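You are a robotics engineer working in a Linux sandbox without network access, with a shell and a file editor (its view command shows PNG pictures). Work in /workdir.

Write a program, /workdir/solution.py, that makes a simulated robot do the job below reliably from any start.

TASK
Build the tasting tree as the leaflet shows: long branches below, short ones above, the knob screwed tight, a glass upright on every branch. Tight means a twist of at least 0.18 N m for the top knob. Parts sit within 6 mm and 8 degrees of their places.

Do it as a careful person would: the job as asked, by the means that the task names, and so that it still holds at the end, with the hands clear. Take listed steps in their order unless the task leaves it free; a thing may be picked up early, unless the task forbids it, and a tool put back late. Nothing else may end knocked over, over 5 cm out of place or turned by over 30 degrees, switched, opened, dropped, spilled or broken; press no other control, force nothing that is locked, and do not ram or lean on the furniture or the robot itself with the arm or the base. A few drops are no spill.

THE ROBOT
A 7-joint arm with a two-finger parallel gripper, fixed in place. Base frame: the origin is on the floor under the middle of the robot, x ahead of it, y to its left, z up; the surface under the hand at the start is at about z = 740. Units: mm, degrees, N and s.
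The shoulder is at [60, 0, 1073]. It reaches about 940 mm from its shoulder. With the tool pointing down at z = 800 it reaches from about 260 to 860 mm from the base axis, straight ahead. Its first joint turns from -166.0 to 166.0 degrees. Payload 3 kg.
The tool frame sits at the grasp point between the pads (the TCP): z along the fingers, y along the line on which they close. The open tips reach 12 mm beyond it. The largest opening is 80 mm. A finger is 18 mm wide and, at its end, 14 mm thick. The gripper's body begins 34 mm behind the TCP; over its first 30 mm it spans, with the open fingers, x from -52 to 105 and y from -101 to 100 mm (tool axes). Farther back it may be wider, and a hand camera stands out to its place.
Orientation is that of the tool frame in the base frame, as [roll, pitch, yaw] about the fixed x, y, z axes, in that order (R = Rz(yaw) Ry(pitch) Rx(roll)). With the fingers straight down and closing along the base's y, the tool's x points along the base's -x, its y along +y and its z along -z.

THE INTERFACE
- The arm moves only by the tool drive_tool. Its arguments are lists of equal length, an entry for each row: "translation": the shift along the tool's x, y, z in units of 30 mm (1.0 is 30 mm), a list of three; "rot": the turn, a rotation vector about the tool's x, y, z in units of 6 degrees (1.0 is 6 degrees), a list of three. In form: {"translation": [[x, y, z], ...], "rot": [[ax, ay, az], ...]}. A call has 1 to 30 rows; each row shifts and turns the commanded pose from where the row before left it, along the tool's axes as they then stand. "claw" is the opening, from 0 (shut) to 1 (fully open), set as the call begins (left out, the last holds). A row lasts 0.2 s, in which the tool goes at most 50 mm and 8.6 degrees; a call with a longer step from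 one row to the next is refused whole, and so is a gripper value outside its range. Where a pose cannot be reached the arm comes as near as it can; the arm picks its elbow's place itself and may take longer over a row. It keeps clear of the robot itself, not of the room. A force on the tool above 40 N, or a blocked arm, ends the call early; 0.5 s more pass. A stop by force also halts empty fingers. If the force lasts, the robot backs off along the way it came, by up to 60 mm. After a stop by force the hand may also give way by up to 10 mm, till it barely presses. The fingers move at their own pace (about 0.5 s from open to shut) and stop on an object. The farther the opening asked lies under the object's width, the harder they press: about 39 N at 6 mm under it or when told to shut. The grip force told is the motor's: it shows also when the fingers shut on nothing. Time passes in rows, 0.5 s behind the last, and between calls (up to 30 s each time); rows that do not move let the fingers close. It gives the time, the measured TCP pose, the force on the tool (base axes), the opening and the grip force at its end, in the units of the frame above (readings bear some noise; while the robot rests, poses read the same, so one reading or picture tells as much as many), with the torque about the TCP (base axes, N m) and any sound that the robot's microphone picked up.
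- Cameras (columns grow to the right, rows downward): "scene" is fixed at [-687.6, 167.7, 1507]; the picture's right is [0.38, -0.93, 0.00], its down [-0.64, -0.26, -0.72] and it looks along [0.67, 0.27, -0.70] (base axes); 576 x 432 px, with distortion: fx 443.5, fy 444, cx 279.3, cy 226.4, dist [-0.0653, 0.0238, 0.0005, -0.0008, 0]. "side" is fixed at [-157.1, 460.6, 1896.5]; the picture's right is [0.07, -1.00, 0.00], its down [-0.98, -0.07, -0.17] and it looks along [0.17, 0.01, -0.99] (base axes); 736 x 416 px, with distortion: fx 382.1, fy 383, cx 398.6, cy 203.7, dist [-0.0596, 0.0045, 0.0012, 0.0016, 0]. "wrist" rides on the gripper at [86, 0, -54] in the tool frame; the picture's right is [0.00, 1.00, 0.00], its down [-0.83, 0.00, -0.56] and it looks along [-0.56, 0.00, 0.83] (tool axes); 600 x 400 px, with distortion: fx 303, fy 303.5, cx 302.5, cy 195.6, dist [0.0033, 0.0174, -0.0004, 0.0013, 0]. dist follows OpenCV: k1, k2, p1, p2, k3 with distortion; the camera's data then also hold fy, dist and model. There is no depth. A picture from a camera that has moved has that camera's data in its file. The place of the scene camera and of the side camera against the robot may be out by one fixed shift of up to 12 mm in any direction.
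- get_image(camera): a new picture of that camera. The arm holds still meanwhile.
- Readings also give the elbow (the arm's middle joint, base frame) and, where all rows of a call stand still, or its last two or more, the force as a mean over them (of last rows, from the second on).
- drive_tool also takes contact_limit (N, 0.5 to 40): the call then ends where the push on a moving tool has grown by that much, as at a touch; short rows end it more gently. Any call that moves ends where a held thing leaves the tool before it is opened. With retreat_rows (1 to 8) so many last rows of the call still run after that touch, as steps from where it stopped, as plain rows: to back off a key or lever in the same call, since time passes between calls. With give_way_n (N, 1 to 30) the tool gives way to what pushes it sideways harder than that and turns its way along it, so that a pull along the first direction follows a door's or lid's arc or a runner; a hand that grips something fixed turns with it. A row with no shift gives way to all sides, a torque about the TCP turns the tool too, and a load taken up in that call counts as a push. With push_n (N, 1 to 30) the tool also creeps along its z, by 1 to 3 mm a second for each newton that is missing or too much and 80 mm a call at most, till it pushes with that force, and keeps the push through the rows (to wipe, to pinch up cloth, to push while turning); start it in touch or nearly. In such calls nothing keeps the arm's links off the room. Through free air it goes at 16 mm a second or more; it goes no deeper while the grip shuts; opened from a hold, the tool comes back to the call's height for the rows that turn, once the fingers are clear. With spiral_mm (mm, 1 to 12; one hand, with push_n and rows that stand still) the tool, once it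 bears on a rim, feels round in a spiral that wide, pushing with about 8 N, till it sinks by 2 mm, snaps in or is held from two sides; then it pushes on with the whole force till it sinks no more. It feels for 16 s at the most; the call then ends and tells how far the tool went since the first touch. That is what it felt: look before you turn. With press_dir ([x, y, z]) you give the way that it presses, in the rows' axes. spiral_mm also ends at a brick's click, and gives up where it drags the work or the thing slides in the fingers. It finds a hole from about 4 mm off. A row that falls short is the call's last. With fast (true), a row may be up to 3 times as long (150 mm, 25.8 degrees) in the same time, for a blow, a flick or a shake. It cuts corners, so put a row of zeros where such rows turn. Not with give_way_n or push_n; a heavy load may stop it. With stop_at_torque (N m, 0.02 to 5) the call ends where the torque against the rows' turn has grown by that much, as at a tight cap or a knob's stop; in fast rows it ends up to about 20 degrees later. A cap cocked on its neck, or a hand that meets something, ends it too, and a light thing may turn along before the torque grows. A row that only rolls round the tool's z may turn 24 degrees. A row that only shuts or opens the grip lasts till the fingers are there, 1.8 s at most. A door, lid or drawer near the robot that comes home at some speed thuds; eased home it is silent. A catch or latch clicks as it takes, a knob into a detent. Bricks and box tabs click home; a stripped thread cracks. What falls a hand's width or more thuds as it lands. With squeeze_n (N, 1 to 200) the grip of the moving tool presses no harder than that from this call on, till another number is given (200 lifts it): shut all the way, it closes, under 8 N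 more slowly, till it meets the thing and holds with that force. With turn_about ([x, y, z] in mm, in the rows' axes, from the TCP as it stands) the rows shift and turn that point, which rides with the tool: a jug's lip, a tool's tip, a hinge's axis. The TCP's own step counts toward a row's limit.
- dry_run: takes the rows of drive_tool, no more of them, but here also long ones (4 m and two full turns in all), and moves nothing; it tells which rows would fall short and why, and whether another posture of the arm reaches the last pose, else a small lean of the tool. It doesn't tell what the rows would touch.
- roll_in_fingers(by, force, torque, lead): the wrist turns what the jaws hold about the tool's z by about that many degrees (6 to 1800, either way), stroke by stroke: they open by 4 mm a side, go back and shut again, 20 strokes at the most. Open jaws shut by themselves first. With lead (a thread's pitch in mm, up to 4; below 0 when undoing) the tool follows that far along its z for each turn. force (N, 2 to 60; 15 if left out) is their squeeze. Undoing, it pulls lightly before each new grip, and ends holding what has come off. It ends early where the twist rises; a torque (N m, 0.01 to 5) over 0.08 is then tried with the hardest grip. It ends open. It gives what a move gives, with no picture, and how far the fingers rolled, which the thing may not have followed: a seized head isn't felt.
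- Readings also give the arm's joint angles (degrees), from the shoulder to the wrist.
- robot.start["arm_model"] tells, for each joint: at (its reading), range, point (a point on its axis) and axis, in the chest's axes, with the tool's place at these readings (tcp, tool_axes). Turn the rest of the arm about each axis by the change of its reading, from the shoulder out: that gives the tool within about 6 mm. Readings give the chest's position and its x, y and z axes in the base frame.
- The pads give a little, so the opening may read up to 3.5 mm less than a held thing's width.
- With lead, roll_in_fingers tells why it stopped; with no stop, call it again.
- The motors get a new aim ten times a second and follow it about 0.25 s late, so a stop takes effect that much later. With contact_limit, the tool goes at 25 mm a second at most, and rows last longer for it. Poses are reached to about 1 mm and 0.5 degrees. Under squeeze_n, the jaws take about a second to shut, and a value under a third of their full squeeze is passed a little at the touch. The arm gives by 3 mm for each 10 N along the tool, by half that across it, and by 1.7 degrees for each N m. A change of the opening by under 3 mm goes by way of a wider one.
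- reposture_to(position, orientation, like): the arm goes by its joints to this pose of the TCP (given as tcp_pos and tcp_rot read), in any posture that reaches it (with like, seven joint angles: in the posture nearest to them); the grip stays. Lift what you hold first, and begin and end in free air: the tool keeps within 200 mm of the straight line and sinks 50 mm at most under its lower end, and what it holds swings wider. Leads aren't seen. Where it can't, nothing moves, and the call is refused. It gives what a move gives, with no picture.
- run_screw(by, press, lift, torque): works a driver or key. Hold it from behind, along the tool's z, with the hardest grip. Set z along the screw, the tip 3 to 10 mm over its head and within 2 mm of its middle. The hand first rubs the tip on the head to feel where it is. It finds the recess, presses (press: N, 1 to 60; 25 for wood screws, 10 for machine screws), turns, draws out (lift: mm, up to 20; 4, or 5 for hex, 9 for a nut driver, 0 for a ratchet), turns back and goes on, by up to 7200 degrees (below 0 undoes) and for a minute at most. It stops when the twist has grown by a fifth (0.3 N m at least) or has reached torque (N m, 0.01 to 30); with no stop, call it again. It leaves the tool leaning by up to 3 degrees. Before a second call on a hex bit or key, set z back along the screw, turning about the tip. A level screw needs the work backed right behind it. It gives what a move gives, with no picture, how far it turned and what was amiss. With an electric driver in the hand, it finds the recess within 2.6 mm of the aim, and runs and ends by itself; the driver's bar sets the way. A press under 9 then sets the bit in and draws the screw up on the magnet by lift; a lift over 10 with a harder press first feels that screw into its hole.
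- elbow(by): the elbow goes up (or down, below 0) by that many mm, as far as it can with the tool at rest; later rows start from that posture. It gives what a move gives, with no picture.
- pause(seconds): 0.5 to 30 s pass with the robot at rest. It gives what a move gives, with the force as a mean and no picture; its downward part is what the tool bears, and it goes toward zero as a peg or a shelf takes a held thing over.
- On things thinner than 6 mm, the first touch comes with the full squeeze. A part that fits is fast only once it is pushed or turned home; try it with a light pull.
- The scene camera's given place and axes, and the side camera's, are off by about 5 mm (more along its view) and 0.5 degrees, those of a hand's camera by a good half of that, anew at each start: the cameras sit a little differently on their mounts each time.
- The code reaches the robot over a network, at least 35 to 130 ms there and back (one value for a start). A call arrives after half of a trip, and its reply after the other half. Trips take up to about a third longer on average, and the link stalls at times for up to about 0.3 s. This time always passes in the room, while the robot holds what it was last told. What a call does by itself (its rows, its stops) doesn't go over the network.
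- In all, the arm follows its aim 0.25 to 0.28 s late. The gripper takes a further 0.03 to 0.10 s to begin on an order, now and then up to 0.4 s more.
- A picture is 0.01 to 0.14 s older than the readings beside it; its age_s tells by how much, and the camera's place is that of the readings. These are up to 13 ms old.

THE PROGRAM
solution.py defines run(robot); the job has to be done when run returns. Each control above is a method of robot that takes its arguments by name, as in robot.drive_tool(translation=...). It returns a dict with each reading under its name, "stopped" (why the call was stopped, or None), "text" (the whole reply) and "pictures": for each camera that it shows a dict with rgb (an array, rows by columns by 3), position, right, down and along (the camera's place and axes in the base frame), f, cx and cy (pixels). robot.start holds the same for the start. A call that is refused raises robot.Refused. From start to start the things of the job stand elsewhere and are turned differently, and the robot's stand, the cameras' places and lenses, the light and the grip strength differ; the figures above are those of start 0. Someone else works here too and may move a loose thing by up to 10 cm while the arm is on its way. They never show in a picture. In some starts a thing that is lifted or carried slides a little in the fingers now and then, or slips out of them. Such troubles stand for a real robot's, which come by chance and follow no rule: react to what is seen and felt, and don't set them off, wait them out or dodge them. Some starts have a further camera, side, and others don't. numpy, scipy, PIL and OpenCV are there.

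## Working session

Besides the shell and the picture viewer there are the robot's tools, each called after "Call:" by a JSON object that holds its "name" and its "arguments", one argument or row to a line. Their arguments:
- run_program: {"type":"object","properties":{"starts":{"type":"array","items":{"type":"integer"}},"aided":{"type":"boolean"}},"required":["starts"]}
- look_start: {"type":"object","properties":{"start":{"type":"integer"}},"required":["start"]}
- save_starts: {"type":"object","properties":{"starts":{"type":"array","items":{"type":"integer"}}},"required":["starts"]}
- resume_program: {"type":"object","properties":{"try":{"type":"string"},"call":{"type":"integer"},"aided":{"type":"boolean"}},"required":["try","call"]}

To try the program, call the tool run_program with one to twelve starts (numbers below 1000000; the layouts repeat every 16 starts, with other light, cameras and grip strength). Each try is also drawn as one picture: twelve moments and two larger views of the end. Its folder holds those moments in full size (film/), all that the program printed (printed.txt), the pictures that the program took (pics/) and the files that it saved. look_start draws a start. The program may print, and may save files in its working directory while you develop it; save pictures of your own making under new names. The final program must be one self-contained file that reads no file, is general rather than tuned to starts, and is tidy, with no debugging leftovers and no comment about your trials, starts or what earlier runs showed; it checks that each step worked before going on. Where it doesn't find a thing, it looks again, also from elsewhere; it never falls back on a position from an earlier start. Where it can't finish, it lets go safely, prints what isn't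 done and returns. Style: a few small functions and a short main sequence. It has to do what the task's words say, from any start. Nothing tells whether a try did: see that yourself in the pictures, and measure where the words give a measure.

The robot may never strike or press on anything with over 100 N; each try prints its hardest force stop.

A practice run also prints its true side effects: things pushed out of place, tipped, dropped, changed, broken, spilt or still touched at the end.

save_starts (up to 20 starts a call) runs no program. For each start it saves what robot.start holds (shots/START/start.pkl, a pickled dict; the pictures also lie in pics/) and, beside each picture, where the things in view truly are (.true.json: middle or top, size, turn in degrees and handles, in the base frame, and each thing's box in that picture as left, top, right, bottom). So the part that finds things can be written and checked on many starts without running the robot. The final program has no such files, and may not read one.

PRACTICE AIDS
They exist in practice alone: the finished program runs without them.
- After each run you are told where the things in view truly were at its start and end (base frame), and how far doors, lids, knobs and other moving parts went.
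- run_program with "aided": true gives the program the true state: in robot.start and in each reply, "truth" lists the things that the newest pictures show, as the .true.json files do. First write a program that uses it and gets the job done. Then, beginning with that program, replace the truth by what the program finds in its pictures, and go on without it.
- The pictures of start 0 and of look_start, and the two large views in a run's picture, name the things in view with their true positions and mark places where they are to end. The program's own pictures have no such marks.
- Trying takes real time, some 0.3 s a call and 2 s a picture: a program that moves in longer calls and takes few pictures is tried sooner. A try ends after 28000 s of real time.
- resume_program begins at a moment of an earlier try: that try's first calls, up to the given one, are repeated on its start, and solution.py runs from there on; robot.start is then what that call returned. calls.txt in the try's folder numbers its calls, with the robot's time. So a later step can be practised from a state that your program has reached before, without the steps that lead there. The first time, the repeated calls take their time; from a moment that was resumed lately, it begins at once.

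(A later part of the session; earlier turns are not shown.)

Call:
{"name": "run_program", "arguments": {
  "starts": [101,230,40,47,34,43,44,46]
}}

```text
start 101: the program ran to its end; ended at 1356 s after 539 calls; force stops 0; side effects: none; picture: runs/032_start101/film.png
truly, at the start (base frame, mm): tree foot middle [151.0, 635.0, 827.0], turned 88.0 degrees; trunk sleeve middle [173.0, 743.0, 775.0], turned 0.0 degrees; upper hub middle [409.0, 723.0, 752.0], turned 12.0 degrees; long branch middle [-201.0, 478.0, 755.0], turned -174.0 degrees; tasting glass middle [275.0, 540.0, 774.0], turned 1.0 degrees; long branch middle [-167.0, 563.0, 755.0], turned 170.0 degrees; tasting glass middle [280.0, 706.0, 774.0], turned -117.0 degrees; long branch middle [-192.0, 657.0, 755.0], turned -170.0 degrees; tasting glass middle [491.0, 498.0, 774.0], turned -6.0 degrees; long branch middle [51.0, 476.0, 755.0], turned -83.0 degrees; tasting glass middle [366.0, 531.0, 774.0], turned 69.0 degrees; short branch middle [-35.0, 624.0, 755.0], turned 45.0 degrees; tasting glass middle [378.0, 453.0, 774.0], turned -100.0 degrees; short branch middle [86.0, 774.0, 755.0], turned 10.0 degrees; tasting glass middle [463.0, 609.0, 774.0], turned -86.0 degrees; short branch middle [160.0, 469.0, 755.0], turned -136.0 degrees
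truly, at the end (base frame, mm): tree foot middle [151.0, 635.0, 827.0], turned 87.0 degrees; trunk sleeve middle [150.0, 635.0, 844.0], turned 23.0 degrees; upper hub middle [151.0, 635.0, 891.0], turned -47.0 degrees; long branch middle [77.0, 639.0, 804.0], turned 177.0 degrees; tasting glass middle [146.0, 530.0, 826.0], turned -31.0 degrees; long branch middle [224.0, 632.0, 804.0], turned -3.0 degrees; tasting glass middle [258.0, 632.0, 826.0], turned -134.0 degrees; long branch middle [154.0, 709.0, 804.0], turned 87.0 degrees; tasting glass middle [203.0, 579.0, 921.0], turned 52.0 degrees; long branch middle [148.0, 562.0, 804.0], turned -93.0 degrees; tasting glass middle [46.0, 640.0, 826.0], turned 141.0 degrees; short branch middle [191.0, 592.0, 899.0], turned -47.0 degrees; tasting glass middle [156.0, 743.0, 826.0], turned 62.0 degrees; short branch middle [111.0, 679.0, 899.0], turned 133.0 degrees; tasting glass middle [98.0, 691.0, 921.0], turned -58.0 degrees; short branch middle [194.0, 676.0, 899.0], turned 43.0 degrees
120 [-1.63 -0.06  0.88 -0.05 -0.59 -0.03] 0.69/114
  tree under the hand 0.56/1097
pushed t 1245.5 F [ 0.9 -0.5  0.3] w 51.0 [-0.45  0.13  2.04  0.07  0.03  0.01] row 12: the force on the tool changed b 
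  refit glass #121 [-0.34  1.43  0.11 -0.04  1.02 -0.  ] 0.70/100
CK p18 call 489 t 1249.8 real 1640
  refit glass #122 [-0.05 -1.53  0.    0.    0.    0.  ] 0.78/128
shut t 1262.3 F [-0.02  0.    0.19] w 51.3 [-0.11  0.58  0.08  0.1  -0.   -0.3 ]  
Setback: a move was stopped: stopped in row 3: the held thing left the tool; the commanded pose is now the measured one.
  refit foot #123 [-0.31  0.81  0.    0.    0.   -0.04] 0.60/5801
  refit foot #124 [ 0.35 -0.67  0.    0.    0.    0.01] 0.62/7721
  refit glass #125 [ 1.32  0.86 -0.31 -0.04  0.64 -0.  ] 0.75/235
  refit glass #126 [ 2.36 -0.43  0.33 -0.05  0.14 -0.  ] 0.73/261
  refit glass #127 [ 0.03 -0.57  0.4  -0.09  0.65  0.  ] 0.75/268
  refit glass #128 [ 1.73 -0.04 -0.43  0.03  0.16  0.  ] 0.77/275
  refit glass #129 [-0.69  0.94  0.27  0.09  2.11 -0.  ] 0.70/370
  refit glass #130 [-0.17  0.28  0.48 -0.    1.48  0.  ] 0.77/327
  refit glass #131 [-1.86 -1.11 -0.47  0.12 -0.59 -0.  ] 0.16/351
  refit glass #132 [ 0.41  0.32  0.85 -0.07  1.42 -0.  ] 0.75/302
['g']
CK p18 call 514 t 1297.0 real 1709
  refit glass #133 [ 0.01 -1.1   0.    0.    0.    0.  ] 0.77/128
shut t 1318.2 F [ 0.04 -0.02  0.05] w 50.9 [ 0.06  0.08  0.38  0.1   0.1  -0.  ]  
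  inhand glass #134 [ 1.16 -0.04 -0.11  0.01 -0.79  0.  ] 0.69/111
  refit foot #135 [0.1  0.23 0.   0.   0.   0.06] 0.54/1343
  inhand glass #136 [-0.97 -0.34  0.24 -0.15  0.38  0.  ] 0.76/110
  tree under the hand 0.63/1051
pushed t 1336.7 F [-0.4  0.9  1.5] w 50.9 [-0.49 -0.45  1.44  0.18 -0.16 -0.05] row 12: the force on the tool changed b 
  refit glass #137 [ 1.88 -0.04  0.47 -0.05  0.88  0.  ] 0.70/100
  refit foot #138 [ 0.01  0.11  0.    0.    0.   -0.01] 0.60/7897
  refit glass #139 [ 0.93  0.88  0.1  -0.06  0.8  -0.  ] 0.75/239
  refit glass #140 [ 1.98 -0.45  0.56 -0.05  0.5  -0.  ] 0.72/263
  refit glass #141 [ 0.33 -0.48  0.8  -0.07  0.22  0.  ] 0.76/190
  refit glass #142 [ 1.59  0.12 -0.35 -0.02  0.29 -0.  ] 0.78/259
  refit glass #143 [-0.69  0.94  0.08 -0.01  2.04 -0.  ] 0.68/369
  refit glass #144 [-0.04  0.12  0.54  0.03  1.33  0.  ] 0.77/324
  refit glass #145 [ 0.33  0.9   1.36 -0.08  1.38  0.  ] 0.79/363
  refit glass #146 [ 0.82  0.22  0.88 -0.03  1.12 -0.  ] 0.75/303
The tree is built, with the knob tight and a glass on every branch.

start 230: the program ran to its end; ended at 1205 s after 491 calls; force stops 0; side effects: none; picture: runs/032_start230/film.png
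truly, at the start (base frame, mm): tree foot middle [100.0, 503.0, 827.0], turned 0.0 degrees; trunk sleeve middle [112.0, 363.0, 775.0], turned -108.0 degrees; upper hub middle [362.0, 301.0, 752.0], turned -134.0 degrees; long branch middle [-239.0, 340.0, 755.0], turned -163.0 degrees; tasting glass middle [443.0, 667.0, 774.0], turned -119.0 degrees; long branch middle [-197.0, 429.0, 755.0], turned 172.0 degrees; tasting glass middle [194.0, 639.0, 774.0], turned -18.0 degrees; long branch middle [-277.0, 512.0, 755.0], turned -174.0 degrees; tasting glass middle [247.0, 490.0, 774.0], turned -146.0 degrees; long branch middle [-248.0, 602.0, 755.0], turned -180.0 degrees; tasting glass middle [498.0, 506.0, 774.0], turned -50.0 degrees; short branch middle [-41.0, 335.0, 755.0], turned -103.0 degrees; tasting glass middle [578.0, 355.0, 774.0], turned 17.0 degrees; short branch middle [-140.0, 536.0, 755.0], turned 77.0 degrees; tasting glass middle [375.0, 522.0, 774.0], turned 1.0 degrees; short branch middle [-228.0, 717.0, 755.0], turned -176.0 degrees
truly, at the end (base frame, mm): tree foot middle [100.0, 503.0, 827.0], turned 0.0 degrees; trunk sleeve middle [402.0, 338.0, 775.0], turned -37.0 degrees; upper hub middle [-139.0, 661.0, 752.0], turned -90.0 degrees; long branch middle [-239.0, 340.0, 755.0], turned -163.0 degrees; tasting glass middle [443.0, 667.0, 774.0], turned -119.0 degrees; long branch middle [173.0, 503.0, 805.0], turned 0.0 degrees; tasting glass middle [194.0, 639.0, 774.0], turned -18.0 degrees; long branch middle [100.0, 430.0, 805.0], turned -90.0 degrees; tasting glass middle [619.0, 481.0, 774.0], turned -176.0 degrees; long branch middle [100.0, 576.0, 805.0], turned 90.0 degrees; tasting glass middle [-220.0, 619.0, 774.0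], turned 10.0 degrees; short branch middle [-41.0, 335.0, 755.0], turned -103.0 degrees; tasting glass middle [578.0, 355.0, 774.0], turned 17.0 degrees; short branch middle [-140.0, 536.0, 755.0], turned 77.0 degrees; tasting glass middle [375.0, 522.0, 774.0], turned 1.0 degrees; short branch middle [-228.0, 717.0, 755.0], turned -176.0 degrees
02/878
['s', 's', 's', 's', 'l', 'k', 's', 'h', 'g', 'g', 'g', 'g', 'g', 'g', 'g', 'g']
CK p3 call 299 t 615.5 real 836
Moving a long branch to a free spot.
  fell short 66 66 [121.7, -4.2, -5.1, 146.2, -0.6, 37.9, -65.6]
Setback: the long branch is out of reach.
  refit foot #45 [-0.96 -1.09  0.    0.    0.    0.08] 0.69/3585
  refit foot #46 [ 0.93  1.15  0.    0.    0.   -0.06] 0.73/4057
  refit long branch #47 [-2.34  0.55 -0.11  0.03  0.18 -4.01] -0.01/859
  fallen long branch #48 [  75.58   22.59  -15.51   -0.22   -1.14 -163.61] 0.71/792
['s', 's', 's', 's', 'k', 's', 'h', 'g', 'g', 'g', 'g', 'g', 'g', 'g', 'g', 'l']
Moving a long branch to a free spot.
  fell short 67 67 [139.5, -5.9, -22.2, 148.4, 13.1, 34.8, -79.5]
Setback: the long branch is out of reach.
  refit foot #49 [-0.98 -0.99  0.    0.    0.    0.02] 0.70/3583
  refit foot #50 [ 0.98  0.96  0.    0.    0.   -0.01] 0.73/4064
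  refit long branch #51 [-1.08  0.22  0.62  0.03  0.11 -4.21] -0.02/861
  fallen long branch #52 [  75.49   22.7   -15.53   -0.26   -1.66 -163.78] 0.70/789
['s', 's', 's', 's', 'k', 's', 'h', 'g', 'g', 'g', 'g', 'g', 'g', 'g', 'g', 'l']
Moving a long branch to a free spot.
  fell short 67 67 [139.7, -6.1, -22.4, 148.4, 13.6, 35.2, -79.9]
Setback: the long branch is out of reach.
  refit foot #53 [-0.71 -1.05  0.    0.    0.    0.  ] 0.70/3539
  refit foot #54 [ 0.78  1.08  0.    0.    0.   -0.04] 0.73/4068
  refit long branch #55 [-0.63 -0.11 -0.23 -0.01 -0.04 -0.35] -0.02/879
  fallen long branch #56 [  75.95   23.35  -15.69   -0.11   -1.3  -163.58] 0.71/791
['s', 's', 's', 's', 'k', 's', 'h', 'g', 'g', 'g', 'g', 'g', 'g', 'g', 'g', 'l']
Moving a long branch to a free spot.
  fell short 67 67 [136.7, -6.0, -19.4, 148.4, 13.6, 35.1, -79.8]
Setback: the long branch is out of reach.
  refit foot #57 [-0.82 -0.86  0.    0.    0.    0.05] 0.70/3577
  refit foot #58 [ 0.74  0.86  0.    0.    0.   -0.04] 0.73/4066
  refit long branch #59 [-1.01  0.35  0.53  0.03  0.26 -4.13] -0.02/863
  fallen long branch #60 [  75.95   22.66  -16.03   -0.76   -2.13 -163.86] 0.71/790
['s', 's', 's', 's', 'k', 's', 'h', 'g', 'g', 'g', 'g', 'g', 'g', 'g', 'g', 'l']
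Moving a long branch to a free spot.
  fell short 67 67 [146.1, -6.2, -28.2, 148.8, 13.3, 34.5, -79.9]
Setback: the long branch is out of reach.
Not done: 1 x long branch not in place; 1 x sleeve not in place; 1 x hub not in place; 1 x knob not in place; 4 x short branch not in place; 8 x glass not in place; the knob is not tight.

start 40: the program ran to its end; ended at 1368 s after 531 calls; force stops 0; side effects: none; picture: runs/032_start40/film.png
truly, at the start (base frame, mm): tree foot middle [150.0, 553.0, 827.0], turned 0.0 degrees; trunk sleeve middle [309.0, 364.0, 775.0], turned 170.0 degrees; upper hub middle [150.0, 708.0, 752.0], turned -63.0 degrees; long branch middle [-128.0, 362.0, 755.0], turned 19.0 degrees; tasting glass middle [162.0, 425.0, 774.0], turned 154.0 degrees; long branch middle [-256.0, 493.0, 755.0], turned -160.0 degrees; tasting glass middle [293.0, 602.0, 774.0], turned 143.0 degrees; long branch middle [-216.0, 741.0, 755.0], turned -172.0 degrees; tasting glass middle [397.0, 717.0, 774.0], turned -68.0 degrees; long branch middle [-295.0, 630.0, 755.0], turned 75.0 degrees; tasting glass middle [314.0, 451.0, 774.0], turned -114.0 degrees; short branch middle [66.0, 391.0, 755.0], turned 118.0 degrees; tasting glass middle [476.0, 370.0, 774.0], turned 100.0 degrees; short branch middle [56.0, 693.0, 755.0], turned -105.0 degrees; tasting glass middle [468.0, 508.0, 774.0], turned -45.0 degrees; short branch middle [-115.0, 497.0, 755.0], turned -70.0 degrees
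truly, at the end (base frame, mm): tree foot middle [150.0, 553.0, 827.0], turned 0.0 degrees; trunk sleeve middle [150.0, 553.0, 844.0], turned -158.0 degrees; upper hub middle [150.0, 553.0, 891.0], turned -45.0 degrees; long branch middle [77.0, 553.0, 804.0], turned 180.0 degrees; tasting glass middle [151.0, 446.0, 826.0], turned 126.0 degrees; long branch middle [150.0, 480.0, 804.0], turned -90.0 degrees; tasting glass middle [45.0, 553.0, 826.0], turned -82.0 degrees; long branch middle [223.0, 553.0, 804.0], turned 0.0 degrees; tasting glass middle [150.0, 661.0, 826.0], turned 82.0 degrees; long branch middle [150.0, 626.0, 804.0], turned 90.0 degrees; tasting glass middle [255.0, 554.0, 826.0], turned -53.0 degrees; short branch middle [192.0, 595.0, 899.0], turned 45.0 degrees; tasting glass middle [205.0, 499.0, 921.0], turned 129.0 degrees; short branch middle [109.0, 595.0, 899.0], turned 135.0 degrees; tasting glass middle [96.0, 607.0, 921.0], turned -14.0 degrees; short branch middle [108.0, 512.0, 899.0], turned -135.0 degrees
16 [ 0.35 -0.18 -0.77 -0.01  1.02  0.  ] 0.72/100
CK p16 call 471 t 1242.5 real 1630
  refit glass #117 [-0.43 -0.86  0.    0.    0.    0.  ] 0.79/128
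shut t 1255.9 F [ 0.04  0.04 -0.04] w 50.8 [0.22 0.21 0.02 0.4  0.   0.3 ]  
  inhand glass #118 [ 0.81  0.04  0.15  0.17 -0.3   0.  ] 0.67/96
  refit foot #119 [-0.48 -0.7   0.    0.    0.    0.  ] 0.64/1708
  inhand glass #120 [-0.82 -0.03  0.66  0.04  0.32 -0.  ] 0.74/94
  tree under the hand 0.66/948
pushed t 1273.6 F [-0.7  0.5  0.9] w 50.4 [ 0.44  0.08  1.74 -0.06 -0.17 -0.34] row 12: the force on the tool changed b 
  refit glass #121 [ 0.81  0.26  0.94 -0.07  1.01 -0.  ] 0.78/100
CK p17 call 488 t 1278.0 real 1679
  refit glass #122 [-0.74 -1.93  0.    0.    0.    0.  ] 0.81/128
shut t 1291.4 F [0.03 0.19 0.25] w 50.2 [-0.44 -0.9  -1.58 -0.    0.    0.2 ]  
  inhand glass #123 [ 1.03 -0.28 -0.3   0.01 -0.32 -0.  ] 0.71/92
  refit foot #124 [ 0.47 -1.03  0.    0.    0.    0.09] 0.67/1002
  inhand glass #125 [-1.06 -0.1   0.25 -0.27  0.39  0.  ] 0.71/105
  tree under the hand 0.58/1025
pushed t 1310.3 F [ 0.  -0.2  1.7] w 49.8 [ 0.12  0.44  0.58  0.08 -0.13  0.11] row 12: the force on the tool changed b 
  refit glass #126 [ 0.64 -0.2   0.17 -0.13  1.2  -0.  ] 0.67/100
CK p18 call 506 t 1314.7 real 1729
  refit glass #127 [ 0.28 -0.4   0.    0.    0.    0.  ] 0.80/128
shut t 1327.9 F [ 0.16 -0.16  0.04] w 50.6 [-0.37 -0.21 -0.98  0.2   0.2  -0.1 ]  
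  inhand glass #128 [ 0.33 -0.2   0.08  0.02 -0.2   0.  ] 0.69/92
  refit foot #129 [ 0.42 -0.14  0.    0.    0.    0.14] 0.63/1378
  inhand glass #130 [ 0.39  0.7   0.01  0.15 -0.31  0.  ] 0.75/94
  tree under the hand 0.59/1039
pushed t 1346.8 F [-0.3  0.   1.6] w 50.6 [ 0.24  0.31  1.97 -0.04  0.02  0.05] row 11: the force on the tool changed b 
  refit glass #131 [-0.2  -0.15  1.16 -0.15  0.54 -0.  ] 0.74/100
  refit foot #132 [0.02 0.38 0.   0.   0.   0.21] 0.60/7949
  refit glass #133 [-0.49  0.59  0.58 -0.08  0.4   0.  ] 0.78/229
  refit glass #134 [ 2.24 -0.34 -0.25  0.13  0.34  0.  ] 0.80/246
  refit glass #135 [-0.37  0.1   0.35 -0.02  0.4   0.  ] 0.74/207
  refit glass #136 [ 1.04 -0.17  1.5   0.07 -0.48 -0.  ] 0.77/236
  refit glass #137 [-0.02  0.28  0.87  0.2   1.2  -0.  ] 0.72/367
  refit glass #138 [-1.22  0.42  0.22 -0.16  1.63 -0.  ] 0.72/325
  refit glass #139 [ 0.08  0.88  2.03  0.2   0.84 -0.  ] 0.71/382
  refit glass #140 [-0.21  0.37  1.42 -0.2   0.95 -0.  ] 0.71/306
The tree is built, with the knob tight and a glass on every branch.

start 47: the program ran to its end; ended at 1158 s after 451 calls; force stops 0; side effects: none; picture: runs/032_start47/film.png
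truly, at the start (base frame, mm): tree foot middle [267.0, 609.0, 827.0], turned 161.0 degrees; trunk sleeve middle [112.0, 523.0, 775.0], turned -6.0 degrees; upper hub middle [230.0, 459.0, 752.0], turned 99.0 degrees; long branch middle [-32.0, 540.0, 755.0], turned -163.0 degrees; tasting glass middle [416.0, 535.0, 774.0], turned 47.0 degrees; long branch middle [-236.0, 495.0, 755.0], turned 47.0 degrees; tasting glass middle [616.0, 553.0, 774.0], turned 32.0 degrees; long branch middle [-216.0, 607.0, 755.0], turned 178.0 degrees; tasting glass middle [464.0, 653.0, 774.0], turned -33.0 degrees; long branch middle [-275.0, 690.0, 755.0], turned -4.0 degrees; tasting glass middle [85.0, 738.0, 774.0], turned -172.0 degrees; short branch middle [122.0, 453.0, 755.0], turned -161.0 degrees; tasting glass middle [610.0, 666.0, 774.0], turned 55.0 degrees; short branch middle [-53.0, 441.0, 755.0], turned -36.0 degrees; tasting glass middle [513.0, 546.0, 774.0], turned -20.0 degrees; short branch middle [-40.0, 771.0, 755.0], turned 64.0 degrees
truly, at the end (base frame, mm): tree foot middle [267.0, 609.0, 827.0], turned 161.0 degrees; trunk sleeve middle [266.0, 609.0, 844.0], turned -24.0 degrees; upper hub middle [267.0, 609.0, 891.0], turned 116.0 degrees; long branch middle [336.0, 584.0, 804.0], turned -19.0 degrees; tasting glass middle [369.0, 574.0, 826.0], turned 88.0 degrees; long branch middle [291.0, 678.0, 804.0], turned 71.0 degrees; tasting glass middle [233.0, 677.0, 921.0], turned 74.0 degrees; long branch middle [243.0, 539.0, 804.0], turned -109.0 degrees; tasting glass middle [232.0, 509.0, 826.0], turned -112.0 degrees; long branch middle [198.0, 633.0, 804.0], turned 161.0 degrees; tasting glass middle [168.0, 644.0, 826.0], turned -175.0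 degrees; short branch middle [292.0, 556.0, 899.0], turned -64.0 degrees; tasting glass middle [337.0, 642.0, 921.0], turned 112.0 degrees; short branch middle [214.0, 584.0, 899.0], turned -154.0 degrees; tasting glass middle [302.0, 710.0, 826.0], turned 126.0 degrees; short branch middle [320.0, 635.0, 899.0], turned 26.0 degrees
 [ 0.39  0.46  1.64 -0.01  0.72 -0.  ] 0.73/100
CK p16 call 391 t 1031.1 real 1391
  refit glass #101 [-1.98 -4.41  0.    0.    0.    0.  ] 0.69/129
shut t 1044.9 F [-0.15 -0.06 -0.13] w 49.3 [ 0.19 -0.33 -0.68  0.05 -0.1   0.09]  
  inhand glass #102 [ 1.13 -0.33 -0.12 -0.4   3.12 -0.23] 0.57/78
  refit foot #103 [ 1.94 -0.44  0.    0.    0.   -0.03] 0.65/372
  inhand glass #104 [-0.51 -0.12 -0.43 -0.07 -0.23 -0.05] 0.59/78
  tree under the hand 0.49/757
pushed t 1064.6 F [0.4 0.6 0.7] w 49.3 [ 0.13 -0.12 -0.23 -0.3  -0.08 -0.25] row 13: the force on the tool changed b 
  refit glass #105 [ 0.44 -0.67 -0.14  0.23  1.    0.  ] 0.48/100
CK p17 call 409 t 1069.1 real 1448
  refit glass #106 [-0.8  -1.33  0.    0.    0.    0.  ] 0.69/129
shut t 1082.3 F [-0.07  0.07 -0.24] w 50.9 [ 0.35  0.2  -0.48 -0.12  0.   -0.1 ]  
  inhand glass #107 [ 0.47 -0.35  0.41  0.01 -0.79 -0.  ] 0.70/115
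  refit foot #108 [ 0.42  1.02  0.    0.    0.   -0.01] 0.58/520
  inhand glass #109 [-0.54  0.19  0.41 -0.01  0.24 -0.  ] 0.71/117
  tree under the hand 0.49/732
pushed t 1102.0 F [-0.7  0.2  1.2] w 51.1 [ 0.04 -0.48  0.86 -0.27  0.11  0.17] row 13: the force on the tool changed b 
  refit glass #110 [ 0.43  0.53  0.12  0.04  0.35 -0.  ] 0.61/100
CK p18 call 426 t 1106.2 real 1500
  refit glass #111 [-0.21 -0.1   0.    0.    0.    0.  ] 0.74/128
shut t 1119.6 F [ 0.03  0.05 -0.03] w 50.9 [ 0.51 -0.88 -0.38  0.    0.2  -0.1 ]  
  inhand glass #112 [ 0.79 -0.31  0.64 -0.1  -0.53  0.  ] 0.67/110
  refit foot #113 [-0.86  0.36  0.    0.    0.   -0.14] 0.62/930
  inhand glass #114 [-0.99 -0.24  0.18  0.01  0.15  0.  ] 0.73/111
  tree under the hand 0.53/1004
pushed t 1137.5 F [0.8 0.8 1.4] w 50.9 [ 0.04  0.69  1.06 -0.1   0.22 -0.01] row 12: the force on the tool changed b 
  refit glass #115 [ 1.1  -0.73 -0.38  0.05  0.82  0.  ] 0.63/100
  refit foot #116 [-0.01 -0.45  0.    0.    0.    0.2 ] 0.59/7903
  refit glass #117 [ 2.27  0.78 -0.19 -0.2   0.13  0.  ] 0.72/224
  refit glass #118 [ 1.44  0.5   0.47  0.05  0.43 -0.  ] 0.76/255
  refit glass #119 [ 2.64 -0.28  2.1  -0.03 -0.16  0.  ] 0.72/181
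  refit glass #120 [ 2.24 -0.02  0.91 -0.13 -0.48  0.  ] 0.78/252
  refit glass #121 [-0.   -0.37  0.38  0.16  1.26 -0.  ] 0.75/352
  refit glass #122 [-0.44  0.8   0.53  0.17  0.76 -0.  ] 0.72/332
  refit glass #123 [0.42 0.02 0.33 0.24 1.09 0.  ] 0.76/361
  refit glass #124 [-1.34  0.75  1.   -0.02  1.44 -0.  ] 0.74/326
The tree is built, with the knob tight and a glass on every branch.

start 34: the program ran to its end; ended at 1298 s after 519 calls; force stops 0; side effects: none; picture: runs/032_start34/film.png
truly, at the start (base frame, mm): tree foot middle [479.0, 417.0, 827.0], turned -136.0 degrees; trunk sleeve middle [319.0, 453.0, 775.0], turned 158.0 degrees; upper hub middle [352.0, 356.0, 752.0], turned 38.0 degrees; long branch middle [74.0, 587.0, 755.0], turned 11.0 degrees; tasting glass middle [501.0, 184.0, 774.0], turned 151.0 degrees; long branch middle [165.0, 651.0, 755.0], turned 129.0 degrees; tasting glass middle [562.0, 104.0, 774.0], turned 148.0 degrees; long branch middle [243.0, 691.0, 755.0], turned 131.0 degrees; tasting glass middle [815.0, 50.0, 774.0], turned -164.0 degrees; long branch middle [394.0, 789.0, 755.0], turned 104.0 degrees; tasting glass middle [552.0, 261.0, 774.0], turned -105.0 degrees; short branch middle [463.0, 637.0, 755.0], turned 79.0 degrees; tasting glass middle [721.0, 256.0, 774.0], turned 140.0 degrees; short branch middle [217.0, 481.0, 755.0], turned 118.0 degrees; tasting glass middle [684.0, 36.0, 774.0], turned -157.0 degrees; short branch middle [287.0, 546.0, 755.0], turned -50.0 degrees
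truly, at the end (base frame, mm): tree foot middle [479.0, 417.0, 827.0], turned -136.0 degrees; trunk sleeve middle [480.0, 416.0, 844.0], turned 143.0 degrees; upper hub middle [479.0, 416.0, 891.0], turned -1.0 degrees; long branch middle [532.0, 468.0, 804.0], turned 44.0 degrees; tasting glass middle [406.0, 492.0, 826.0], turned -150.0 degrees; long branch middle [427.0, 365.0, 804.0], turned -136.0 degrees; tasting glass middle [479.0, 339.0, 921.0], turned 178.0 degrees; long branch middle [531.0, 364.0, 804.0], turned -46.0 degrees; tasting glass middle [403.0, 417.0, 921.0], turned -104.0 degrees; long branch middle [428.0, 469.0, 804.0], turned 134.0 degrees; tasting glass middle [554.0, 340.0, 826.0], turned -60.0 degrees; short branch middle [479.0, 357.0, 899.0], turned -91.0 degrees; tasting glass middle [556.0, 490.0, 826.0], turned -70.0 degrees; short branch middle [538.0, 416.0, 899.0], turned -1.0 degrees; tasting glass middle [479.0, 493.0, 921.0], turned -112.0 degrees; short branch middle [420.0, 417.0, 899.0], turned 179.0 degrees
  0.    0.  ] 0.81/128
shut t 1182.3 F [-0.04  0.16  0.05] w 49.0 [ 0.39 -1.14 -0.21 -0.1  -0.1  -0.  ]  
  inhand glass #113 [ 1.24  0.12 -0.15  0.26 -0.39  0.  ] 0.72/95
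  refit foot #114 [-0.23  0.94  0.    0.    0.   -0.27] 0.68/861
  inhand glass #115 [-0.2   0.33  0.04  0.09  0.   -0.  ] 0.74/96
  tree under the hand 0.69/928
pushed t 1201.4 F [-0.5  0.   1.5] w 49.0 [-0.38  0.46  0.29  0.    0.06 -0.01] row 13: the force on the tool changed b 
  refit glass #116 [ 0.48  0.63 -0.84  0.1   1.43  0.  ] 0.77/100
CK p17 call 474 t 1205.9 real 1589
  refit glass #117 [ 1.16 -2.41  0.    0.    0.    0.  ] 0.71/129
shut t 1219.4 F [-0.06  0.11  0.19] w 49.0 [ 0.05  0.9   0.29 -0.06  0.1  -0.08]  
  inhand glass #118 [ 0.51 -0.26  0.83 -0.14  0.74 -0.12] 0.64/82
  refit foot #119 [-0.97  0.25  0.    0.    0.    0.07] 0.56/722
  inhand glass #120 [ 0.46 -0.31  0.25 -0.42 -1.74 -0.37] 0.66/85
  tree under the hand 0.57/921
pushed t 1240.3 F [0.3 1.  1. ] w 49.0 [-0.06  0.07  2.91 -0.19  0.31  0.32] row 11: the force on the tool changed b 
pushed t 1241.7 F [0.3 0.3 1.6] w 49.0 [ 0.64 -0.03  2.41  0.02  0.01  0.08] row 5: the force on the tool changed by 
  refit glass #121 [-1.91  0.27  1.41  0.11  1.99  0.  ] 0.75/100
CK p18 call 494 t 1246.0 real 1647
  refit glass #122 [-0.65 -2.16  0.    0.    0.    0.  ] 0.81/128
shut t 1258.9 F [-0.18  0.06 -0.21] w 50.4 [-0.15  0.42 -0.21 -0.2  -0.1  -0.1 ]  
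  inhand glass #123 [ 1.28 -0.09  0.25 -0.19 -0.47 -0.  ] 0.69/105
  refit foot #124 [ 0.21  0.11  0.    0.    0.   -0.07] 0.59/1335
  inhand glass #125 [-0.83 -0.11  0.23  0.12  0.3   0.  ] 0.80/106
  tree under the hand 0.60/1020
pushed t 1277.8 F [-0.2 -1.   0.6] w 50.4 [ 0.29  0.49  1.92  0.13 -0.07  0.06] row 11: the force on the tool changed b 
  refit glass #126 [ 0.83 -0.62  0.42 -0.03  0.5  -0.  ] 0.71/100
  refit foot #127 [-0.11  0.17  0.    0.    0.   -0.07] 0.63/7969
  refit glass #128 [ 1.79  0.45  0.11 -0.03  0.34 -0.  ] 0.77/222
  refit glass #129 [ 0.76 -0.46 -0.32  0.03  0.88 -0.  ] 0.80/247
  refit glass #130 [ 1.61 -0.43  0.36 -0.01 -0.45  0.  ] 0.78/185
  refit glass #131 [ 1.01  0.44 -0.29 -0.09  0.14 -0.  ] 0.81/248
  refit glass #132 [ 0.4  -0.46  1.25 -0.12  1.01 -0.  ] 0.77/350
  refit glass #133 [-0.5   0.9  -0.02  0.02  1.77 -0.  ] 0.77/337
  refit glass #134 [ 0.31  0.26  1.43  0.08  0.79 -0.  ] 0.82/368
  refit glass #135 [ 0.62  0.4  -0.02 -0.15  1.74 -0.  ] 0.79/332
The tree is built, with the knob tight and a glass on every branch.

start 43: the program ran to its end; ended at 1102 s after 423 calls; force stops 0; side effects: none; picture: runs/032_start43/film.png
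truly, at the start (base frame, mm): tree foot middle [481.0, 320.0, 827.0], turned -45.0 degrees; trunk sleeve middle [595.0, 191.0, 775.0], turned 175.0 degrees; upper hub middle [408.0, 187.0, 752.0], turned -29.0 degrees; long branch middle [60.0, 506.0, 755.0], turned -38.0 degrees; tasting glass middle [330.0, 233.0, 774.0], turned -176.0 degrees; long branch middle [129.0, 566.0, 755.0], turned 115.0 degrees; tasting glass middle [734.0, 133.0, 774.0], turned -64.0 degrees; long branch middle [272.0, 579.0, 755.0], turned 140.0 degrees; tasting glass middle [858.0, -110.0, 774.0], turned 159.0 degrees; long branch middle [312.0, 716.0, 755.0], turned -140.0 degrees; tasting glass middle [875.0, 96.0, 774.0], turned -159.0 degrees; short branch middle [271.0, 310.0, 755.0], turned 130.0 degrees; tasting glass middle [562.0, 7.0, 774.0], turned -70.0 degrees; short branch middle [299.0, 447.0, 755.0], turned 134.0 degrees; tasting glass middle [771.0, -78.0, 774.0], turned -130.0 degrees; short branch middle [395.0, 459.0, 755.0], turned 147.0 degrees
truly, at the end (base frame, mm): tree foot middle [481.0, 320.0, 827.0], turned -45.0 degrees; trunk sleeve middle [481.0, 320.0, 844.0], turned 174.0 degrees; upper hub middle [481.0, 320.0, 891.0], turned -90.0 degrees; long branch middle [429.0, 372.0, 804.0], turned 135.0 degrees; tasting glass middle [408.0, 395.0, 826.0], turned 169.0 degrees; long branch middle [429.0, 268.0, 804.0], turned -135.0 degrees; tasting glass middle [557.0, 395.0, 826.0], turned -79.0 degrees; long branch middle [533.0, 268.0, 804.0], turned -45.0 degrees; tasting glass middle [404.0, 319.0, 921.0], turned -96.0 degrees; long branch middle [533.0, 372.0, 804.0], turned 45.0 degrees; tasting glass middle [481.0, 242.0, 921.0], turned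 -115.0 degrees; short branch middle [540.0, 320.0, 899.0], turned 0.0 degrees; tasting glass middle [406.0, 246.0, 826.0], turned -70.0 degrees; short branch middle [422.0, 321.0, 899.0], turned 180.0 degrees; tasting glass middle [558.0, 319.0, 921.0], turned -85.0 degrees; short branch middle [481.0, 261.0, 899.0], turned -90.0 degrees
ss #96 [0.42 0.56 0.61 0.03 0.35 0.  ] 0.69/100
CK p16 call 363 t 973.2 real 1295
  refit glass #97 [ 0.25 -0.04  0.    0.    0.    0.  ] 0.75/129
shut t 987.1 F [ 0.08 -0.11  0.09] w 50.8 [ 0.38  1.14 -0.41  0.17 -0.1  -0.09]  
  inhand glass #98 [-0.05  0.05  0.92  0.01 -0.78  0.01] 0.69/115
  refit foot #99 [-0.37 -0.43  0.    0.    0.    0.11] 0.61/1431
  inhand glass #100 [ 0.31  0.17 -0.18  0.06  0.    0.02] 0.73/116
  tree under the hand 0.67/1146
pushed t 1005.1 F [0.5 0.  0.5] w 50.8 [-0.32 -0.36  1.36 -0.17 -0.14 -0.34] row 12: the force on the tool changed b 
  refit glass #101 [ 0.44 -0.51  0.88 -0.04  0.47  0.  ] 0.67/100
CK p17 call 380 t 1009.5 real 1349
  refit glass #102 [ 0.45 -0.21  0.    0.    0.    0.  ] 0.79/129
shut t 1023.3 F [-0.06  0.01 -0.04] w 50.8 [ 0.5  -0.36 -1.31  0.2   0.   -0.  ]  
  inhand glass #103 [ 0.5   0.52  0.18  0.24 -0.3   0.  ] 0.64/120
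  refit foot #104 [-0.26 -0.53  0.    0.    0.    0.12] 0.64/1037
  inhand glass #105 [-0.31 -0.26  0.75 -0.07  0.13 -0.  ] 0.67/126
  tree under the hand 0.52/1072
pushed t 1041.9 F [0.7 0.4 1.5] w 50.8 [-0.08  0.08  0.84 -0.22  0.16  0.12] row 13: the force on the tool changed b 
  refit glass #106 [ 0.23  0.13 -0.43 -0.08  0.87  0.  ] 0.64/100
CK p18 call 397 t 1046.4 real 1398
  refit glass #107 [0.78 0.09 0.   0.   0.   0.  ] 0.75/129
shut t 1059.8 F [ 0.03  0.03 -0.06] w 48.8 [ 0.6   0.54 -0.01  0.08  0.1  -0.1 ]  
  inhand glass #108 [ 0.59  0.32  0.76  0.15 -0.74  0.03] 0.70/103
  refit foot #109 [-0.35  0.43  0.    0.    0.    0.22] 0.54/956
  inhand glass #110 [ 0.01  0.07  0.36 -0.09  0.02 -0.02] 0.78/105
  tree under the hand 0.57/885
pushed t 1080.8 F [ 0.4  0.5 -0.2] w 48.8 [-0.28 -0.35  1.24 -0.08 -0.12 -0.11] row 11: the force on the tool changed b 
  refit glass #111 [ 0.74  0.39 -0.33 -0.07  1.21 -0.  ] 0.75/100
  refit foot #112 [-0.01  0.02  0.    0.    0.    0.  ] 0.61/7940
  refit glass #113 [ 1.39  0.4   0.13 -0.06  0.7   0.  ] 0.74/230
  refit glass #114 [ 1.   -0.93 -0.12  0.05  0.47  0.  ] 0.73/253
  refit glass #115 [ 0.16 -0.41  0.83 -0.03  0.06  0.  ] 0.75/199
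  refit glass #116 [ 0.66  0.16  0.96  0.05 -0.15 -0.  ] 0.80/239
  refit glass #117 [-0.49 -0.33  0.26  0.01  1.44  0.  ] 0.70/368
  refit glass #118 [-0.82  0.76  1.37  0.23  0.7   0.  ] 0.72/318
  refit glass #119 [-0.1   1.08  0.43  0.02  1.39 -0.  ] 0.78/364
  refit glass #120 [ 1.96 -0.45  1.33 -0.13 -0.52 -0.  ] 0.73/299
The tree is built, with the knob tight and a glass on every branch.

start 44: the program ran to its end; ended at 1173 s after 491 calls; force stops 0; side effects: none; picture: runs/032_start44/film.png
truly, at the start (base frame, mm): tree foot middle [50.0, 553.0, 827.0], turned 0.0 degrees; trunk sleeve middle [-164.0, 316.0, 775.0], turned -145.0 degrees; upper hub middle [93.0, 684.0, 752.0], turned 73.0 degrees; long branch middle [-341.0, 413.0, 755.0], turned -82.0 degrees; tasting glass middle [46.0, 350.0, 774.0], turned -38.0 degrees; long branch middle [-333.0, 687.0, 755.0], turned -175.0 degrees; tasting glass middle [500.0, 446.0, 774.0], turned 172.0 degrees; long branch middle [-30.0, 434.0, 755.0], turned 179.0 degrees; tasting glass middle [285.0, 370.0, 774.0], turned -163.0 degrees; long branch middle [-317.0, 568.0, 755.0], turned -166.0 degrees; tasting glass middle [487.0, 355.0, 774.0], turned 136.0 degrees; short branch middle [-89.0, 653.0, 755.0], turned -81.0 degrees; tasting glass middle [362.0, 618.0, 774.0], turned 118.0 degrees; short branch middle [-244.0, 472.0, 755.0], turned -171.0 degrees; tasting glass middle [347.0, 531.0, 774.0], turned -137.0 degrees; short branch middle [-112.0, 543.0, 755.0], turned -171.0 degrees
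truly, at the end (base frame, mm): tree foot middle [50.0, 553.0, 827.0], turned 0.0 degrees; trunk sleeve middle [51.0, 552.0, 844.0], turned -130.0 degrees; upper hub middle [51.0, 553.0, 891.0], turned -45.0 degrees; long branch middle [-23.0, 553.0, 804.0], turned 180.0 degrees; tasting glass middle [-54.0, 553.0, 826.0], turned 156.0 degrees; long branch middle [51.0, 627.0, 807.0], turned 90.0 degrees; tasting glass middle [105.0, 607.0, 921.0], turned -144.0 degrees; long branch middle [124.0, 553.0, 804.0], turned 0.0 degrees; tasting glass middle [-3.0, 607.0, 921.0], turned -118.0 degrees; long branch middle [50.0, 480.0, 804.0], turned -90.0 degrees; tasting glass middle [-3.0, 498.0, 921.0], turned -150.0 degrees; short branch middle [92.0, 511.0, 899.0], turned -45.0 degrees; tasting glass middle [106.0, 499.0, 921.0], turned 134.0 degrees; short branch middle [9.0, 512.0, 899.0], turned -135.0 degrees; tasting glass middle [50.0, 660.0, 828.0], turned 27.0 degrees; short branch middle [9.0, 595.0, 899.0], turned 135.0 degrees
it glass #109 [ 1.22  0.34  0.12 -0.04  1.58 -0.  ] 0.77/100
CK p16 call 431 t 1048.1 real 1448
  refit glass #110 [-0.09 -0.2   0.    0.    0.    0.  ] 0.77/128
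shut t 1060.8 F [0.06 0.03 0.29] w 50.8 [ 0.07  0.42 -1.88 -0.1  -0.1  -0.1 ]  
  inhand glass #111 [ 0.29 -0.6  -0.07 -0.16 -0.31 -0.  ] 0.71/125
  refit foot #112 [-0.2   0.95  0.    0.    0.    0.08] 0.65/903
  inhand glass #113 [0.03 0.25 0.05 0.1  0.11 0.  ] 0.75/125
  tree under the hand 0.66/926
pushed t 1079.6 F [ 0.3 -0.8  1.8] w 50.8 [-0.33  0.28  0.18 -0.09  0.12  0.11] row 12: the force on the tool changed b 
  refit glass #114 [ 1.26  0.42 -0.65  0.03  0.91  0.  ] 0.73/100
CK p17 call 448 t 1084.0 real 1498
  refit glass #115 [-0.54 -0.75  0.    0.    0.    0.  ] 0.80/129
shut t 1097.4 F [-0.12  0.08  0.04] w 50.8 [ 1.07 -0.   -0.38 -0.   -0.2  -0.1 ]  
  inhand glass #116 [ 0.23  0.14 -0.02  0.38 -0.19  0.  ] 0.62/110
  refit foot #117 [ 0.75 -0.37  0.    0.    0.    0.06] 0.64/1200
  inhand glass #118 [ 0.65 -0.12  0.38 -0.02 -0.03  0.  ] 0.73/109
  tree under the hand 0.54/1024
pushed t 1115.9 F [ 0.2 -0.1  0.5] w 50.8 [-0.58  0.88  0.69 -0.08  0.07 -0.27] row 12: the force on the tool changed b 
  refit glass #119 [ 0.56 -0.24 -0.05 -0.09  1.34 -0.  ] 0.66/100
CK p18 call 465 t 1120.3 real 1555
  refit glass #120 [-0.24 -0.2   0.    0.    0.    0.  ] 0.79/128
shut t 1132.7 F [-0.1  -0.02  0.21] w 50.7 [-0.6   0.03 -0.48 -0.    0.1  -0.  ]  
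  inhand glass #121 [ 0.29  0.1  -0.19  0.1  -0.37 -0.  ] 0.73/109
  refit foot #122 [-0.69  0.27  0.    0.    0.    0.07] 0.67/1031
  inhand glass #123 [-0.09 -0.59  0.05 -0.17  0.08  0.  ] 0.77/109
  tree under the hand 0.60/1049
pushed t 1152.7 F [0.2 0.4 1.2] w 50.7 [ 0.2   0.19  1.86  0.01 -0.31  0.37] row 11: the force on the tool changed b 
  refit glass #124 [ 1.08 -0.38  0.54 -0.1   0.   -0.  ] 0.69/100
  refit foot #125 [-0.09  0.01  0.    0.    0.   -0.01] 0.62/7887
  refit glass #126 [0.2  0.78 0.22 0.06 1.05 0.  ] 0.76/223
  refit glass #127 [1.94 0.38 0.44 0.   1.66 0.  ] 0.77/261
  refit glass #128 [ 0.3  -0.14 -0.24  0.03  0.56 -0.  ] 0.76/179
  refit glass #129 [0.75 0.57 0.21 0.01 0.06 0.  ] 0.81/256
  refit glass #130 [-0.48 -0.02  0.5   0.18  1.85 -0.  ] 0.76/348
  refit glass #131 [-0.6   0.11  0.27 -0.25  1.5   0.  ] 0.73/333
  refit glass #132 [-0.66  1.08  1.98  0.12  1.11 -0.  ] 0.81/372
  refit glass #133 [ 0.11  0.19 -0.05 -0.29  2.47 -0.  ] 0.78/327
The tree is built, with the knob tight and a glass on every branch.

start 46: the program ran to its end; ended at 768 s after 430 calls; force stops 0; side effects: none; picture: runs/032_start46/film.png
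truly, at the start (base frame, mm): tree foot middle [139.0, 527.0, 827.0], turned -18.0 degrees; trunk sleeve middle [121.0, 348.0, 775.0], turned -62.0 degrees; upper hub middle [57.0, 377.0, 752.0], turned -83.0 degrees; long branch middle [-163.0, 339.0, 755.0], turned -162.0 degrees; tasting glass middle [274.0, 681.0, 774.0], turned -63.0 degrees; long branch middle [-151.0, 457.0, 755.0], turned -109.0 degrees; tasting glass middle [662.0, 360.0, 774.0], turned 0.0 degrees; long branch middle [-89.0, 722.0, 755.0], turned -24.0 degrees; tasting glass middle [426.0, 543.0, 774.0], turned 128.0 degrees; long branch middle [-209.0, 608.0, 755.0], turned 166.0 degrees; tasting glass middle [457.0, 406.0, 774.0], turned 30.0 degrees; short branch middle [-40.0, 365.0, 755.0], turned 12.0 degrees; tasting glass middle [244.0, 376.0, 774.0], turned -134.0 degrees; short branch middle [-39.0, 454.0, 755.0], turned 165.0 degrees; tasting glass middle [546.0, 488.0, 774.0], turned 179.0 degrees; short branch middle [-14.0, 601.0, 755.0], turned 98.0 degrees
truly, at the end (base frame, mm): tree foot middle [139.0, 527.0, 827.0], turned -18.0 degrees; trunk sleeve middle [121.0, 348.0, 775.0], turned -62.0 degrees; upper hub middle [57.0, 377.0, 752.0], turned -83.0 degrees; long branch middle [-163.0, 339.0, 755.0], turned -162.0 degrees; tasting glass middle [274.0, 681.0, 774.0], turned -63.0 degrees; long branch middle [209.0, 504.0, 805.0], turned -18.0 degrees; tasting glass middle [662.0, 360.0, 774.0], turned 0.0 degrees; long branch middle [162.0, 596.0, 805.0], turned 72.0 degrees; tasting glass middle [426.0, 543.0, 774.0], turned 128.0 degrees; long branch middle [117.0, 457.0, 805.0], turned -108.0 degrees; tasting glass middle [457.0, 406.0, 774.0], turned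 30.0 degrees; short branch middle [-40.0, 365.0, 755.0], turned 12.0 degrees; tasting glass middle [244.0, 376.0, 774.0], turned -134.0 degrees; short branch middle [-39.0, 454.0, 755.0], turned 165.0 degrees; tasting glass middle [546.0, 488.0, 774.0], turned 179.0 degrees; short branch middle [-14.0, 601.0, 755.0], turned 98.0 degrees
n be brought to the tree.
  refit foot #25 [-0.58 -0.54  0.    0.    0.    0.18] 0.72/3668
  refit foot #26 [ 0.51  0.25  0.    0.    0.   -0.08] 0.72/4003
  refit long branch #27 [-0.36 -0.31 -0.29 -0.05  0.98  2.96] -0.01/865
['s', 's', 's', 'l', 's', 'k', 'h', 's', 'g', 'g', 'g', 'g', 'g', 'g', 'g', 'g']
CK p3 call 154 t 296.6 real 511
Moving a long branch to a free spot.
  fell short 75 75 [143.8, -11.7, -29.7, 154.4, -9.4, 35.9, -68.1]
Setback: the long branch is out of reach.
  refit foot #28 [-0.37 -0.22  0.    0.    0.   -0.02] 0.72/3697
  refit foot #29 [0.37 0.21 0.   0.   0.   0.02] 0.71/3968
  refit long branch #30 [-0.55 -1.72 -0.44 -0.01  0.54  3.69] -0.01/874
  fallen long branch #31 [  77.43   25.9   -16.05   -0.71   -1.36 -162.84] 0.69/865
['s', 's', 's', 's', 'k', 'h', 's', 'g', 'g', 'g', 'g', 'g', 'g', 'g', 'g', 'l']
CK p3 call 228 t 431.9 real 791
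Setback: found no long branch that can be brought to the tree.
  refit foot #32 [-0.49 -0.38  0.    0.    0.    0.  ] 0.72/3700
  refit foot #33 [0.5  0.34 0.   0.   0.   0.05] 0.72/3994
  refit long branch #34 [ 2.64  2.21  0.19 -0.03  0.17  3.33] -0.01/869
['s', 's', 's', 'l', 's', 'k', 'h', 's', 'g', 'g', 'g', 'g', 'g', 'g', 'g', 'g']
CK p3 call 280 t 516.4 real 890
Moving a long branch to a free spot.
  fell short 75 75 [143.6, -11.7, -29.3, 154.4, -9.4, 36.4, -67.8]
Setback: the long branch is out of reach.
  refit foot #35 [-0.97 -0.1   0.    0.    0.    0.05] 0.72/3633
  refit foot #36 [ 1.09  0.19  0.    0.    0.   -0.05] 0.72/3988
  refit long branch #37 [3.41 0.47 0.06 0.03 0.66 4.35] -0.01/889
  fallen long branch #38 [  77.26   26.1   -16.04   -0.61   -1.33 -162.95] 0.69/863
['s', 's', 's', 's', 'k', 'h', 's', 'g', 'g', 'g', 'g', 'g', 'g', 'g', 'g', 'l']
CK p3 call 354 t 649.8 real 1216
Setback: found no long branch that can be brought to the tree.
  refit foot #39 [-0.73 -0.13  0.    0.    0.   -0.1 ] 0.73/3621
  refit foot #40 [0.64 0.19 0.   0.   0.   0.08] 0.72/3992
  refit long branch #41 [-1.03 -1.15 -0.56 -0.03  0.24  2.92] -0.01/862
['s', 's', 's', 'l', 's', 'k', 'h', 's', 'g', 'g', 'g', 'g', 'g', 'g', 'g', 'g']
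CK p3 call 406 t 731.7 real 1327
Moving a long branch to a free spot.
  fell short 75 75 [144.4, -11.8, -30.1, 154.3, -10.0, 36.5, -67.9]
Setback: the long branch is out of reach.
Not done: 1 x long branch not in place; 1 x sleeve not in place; 1 x hub not in place; 1 x knob not in place; 4 x short branch not in place; 8 x glass not in place; the knob is not tight.
```

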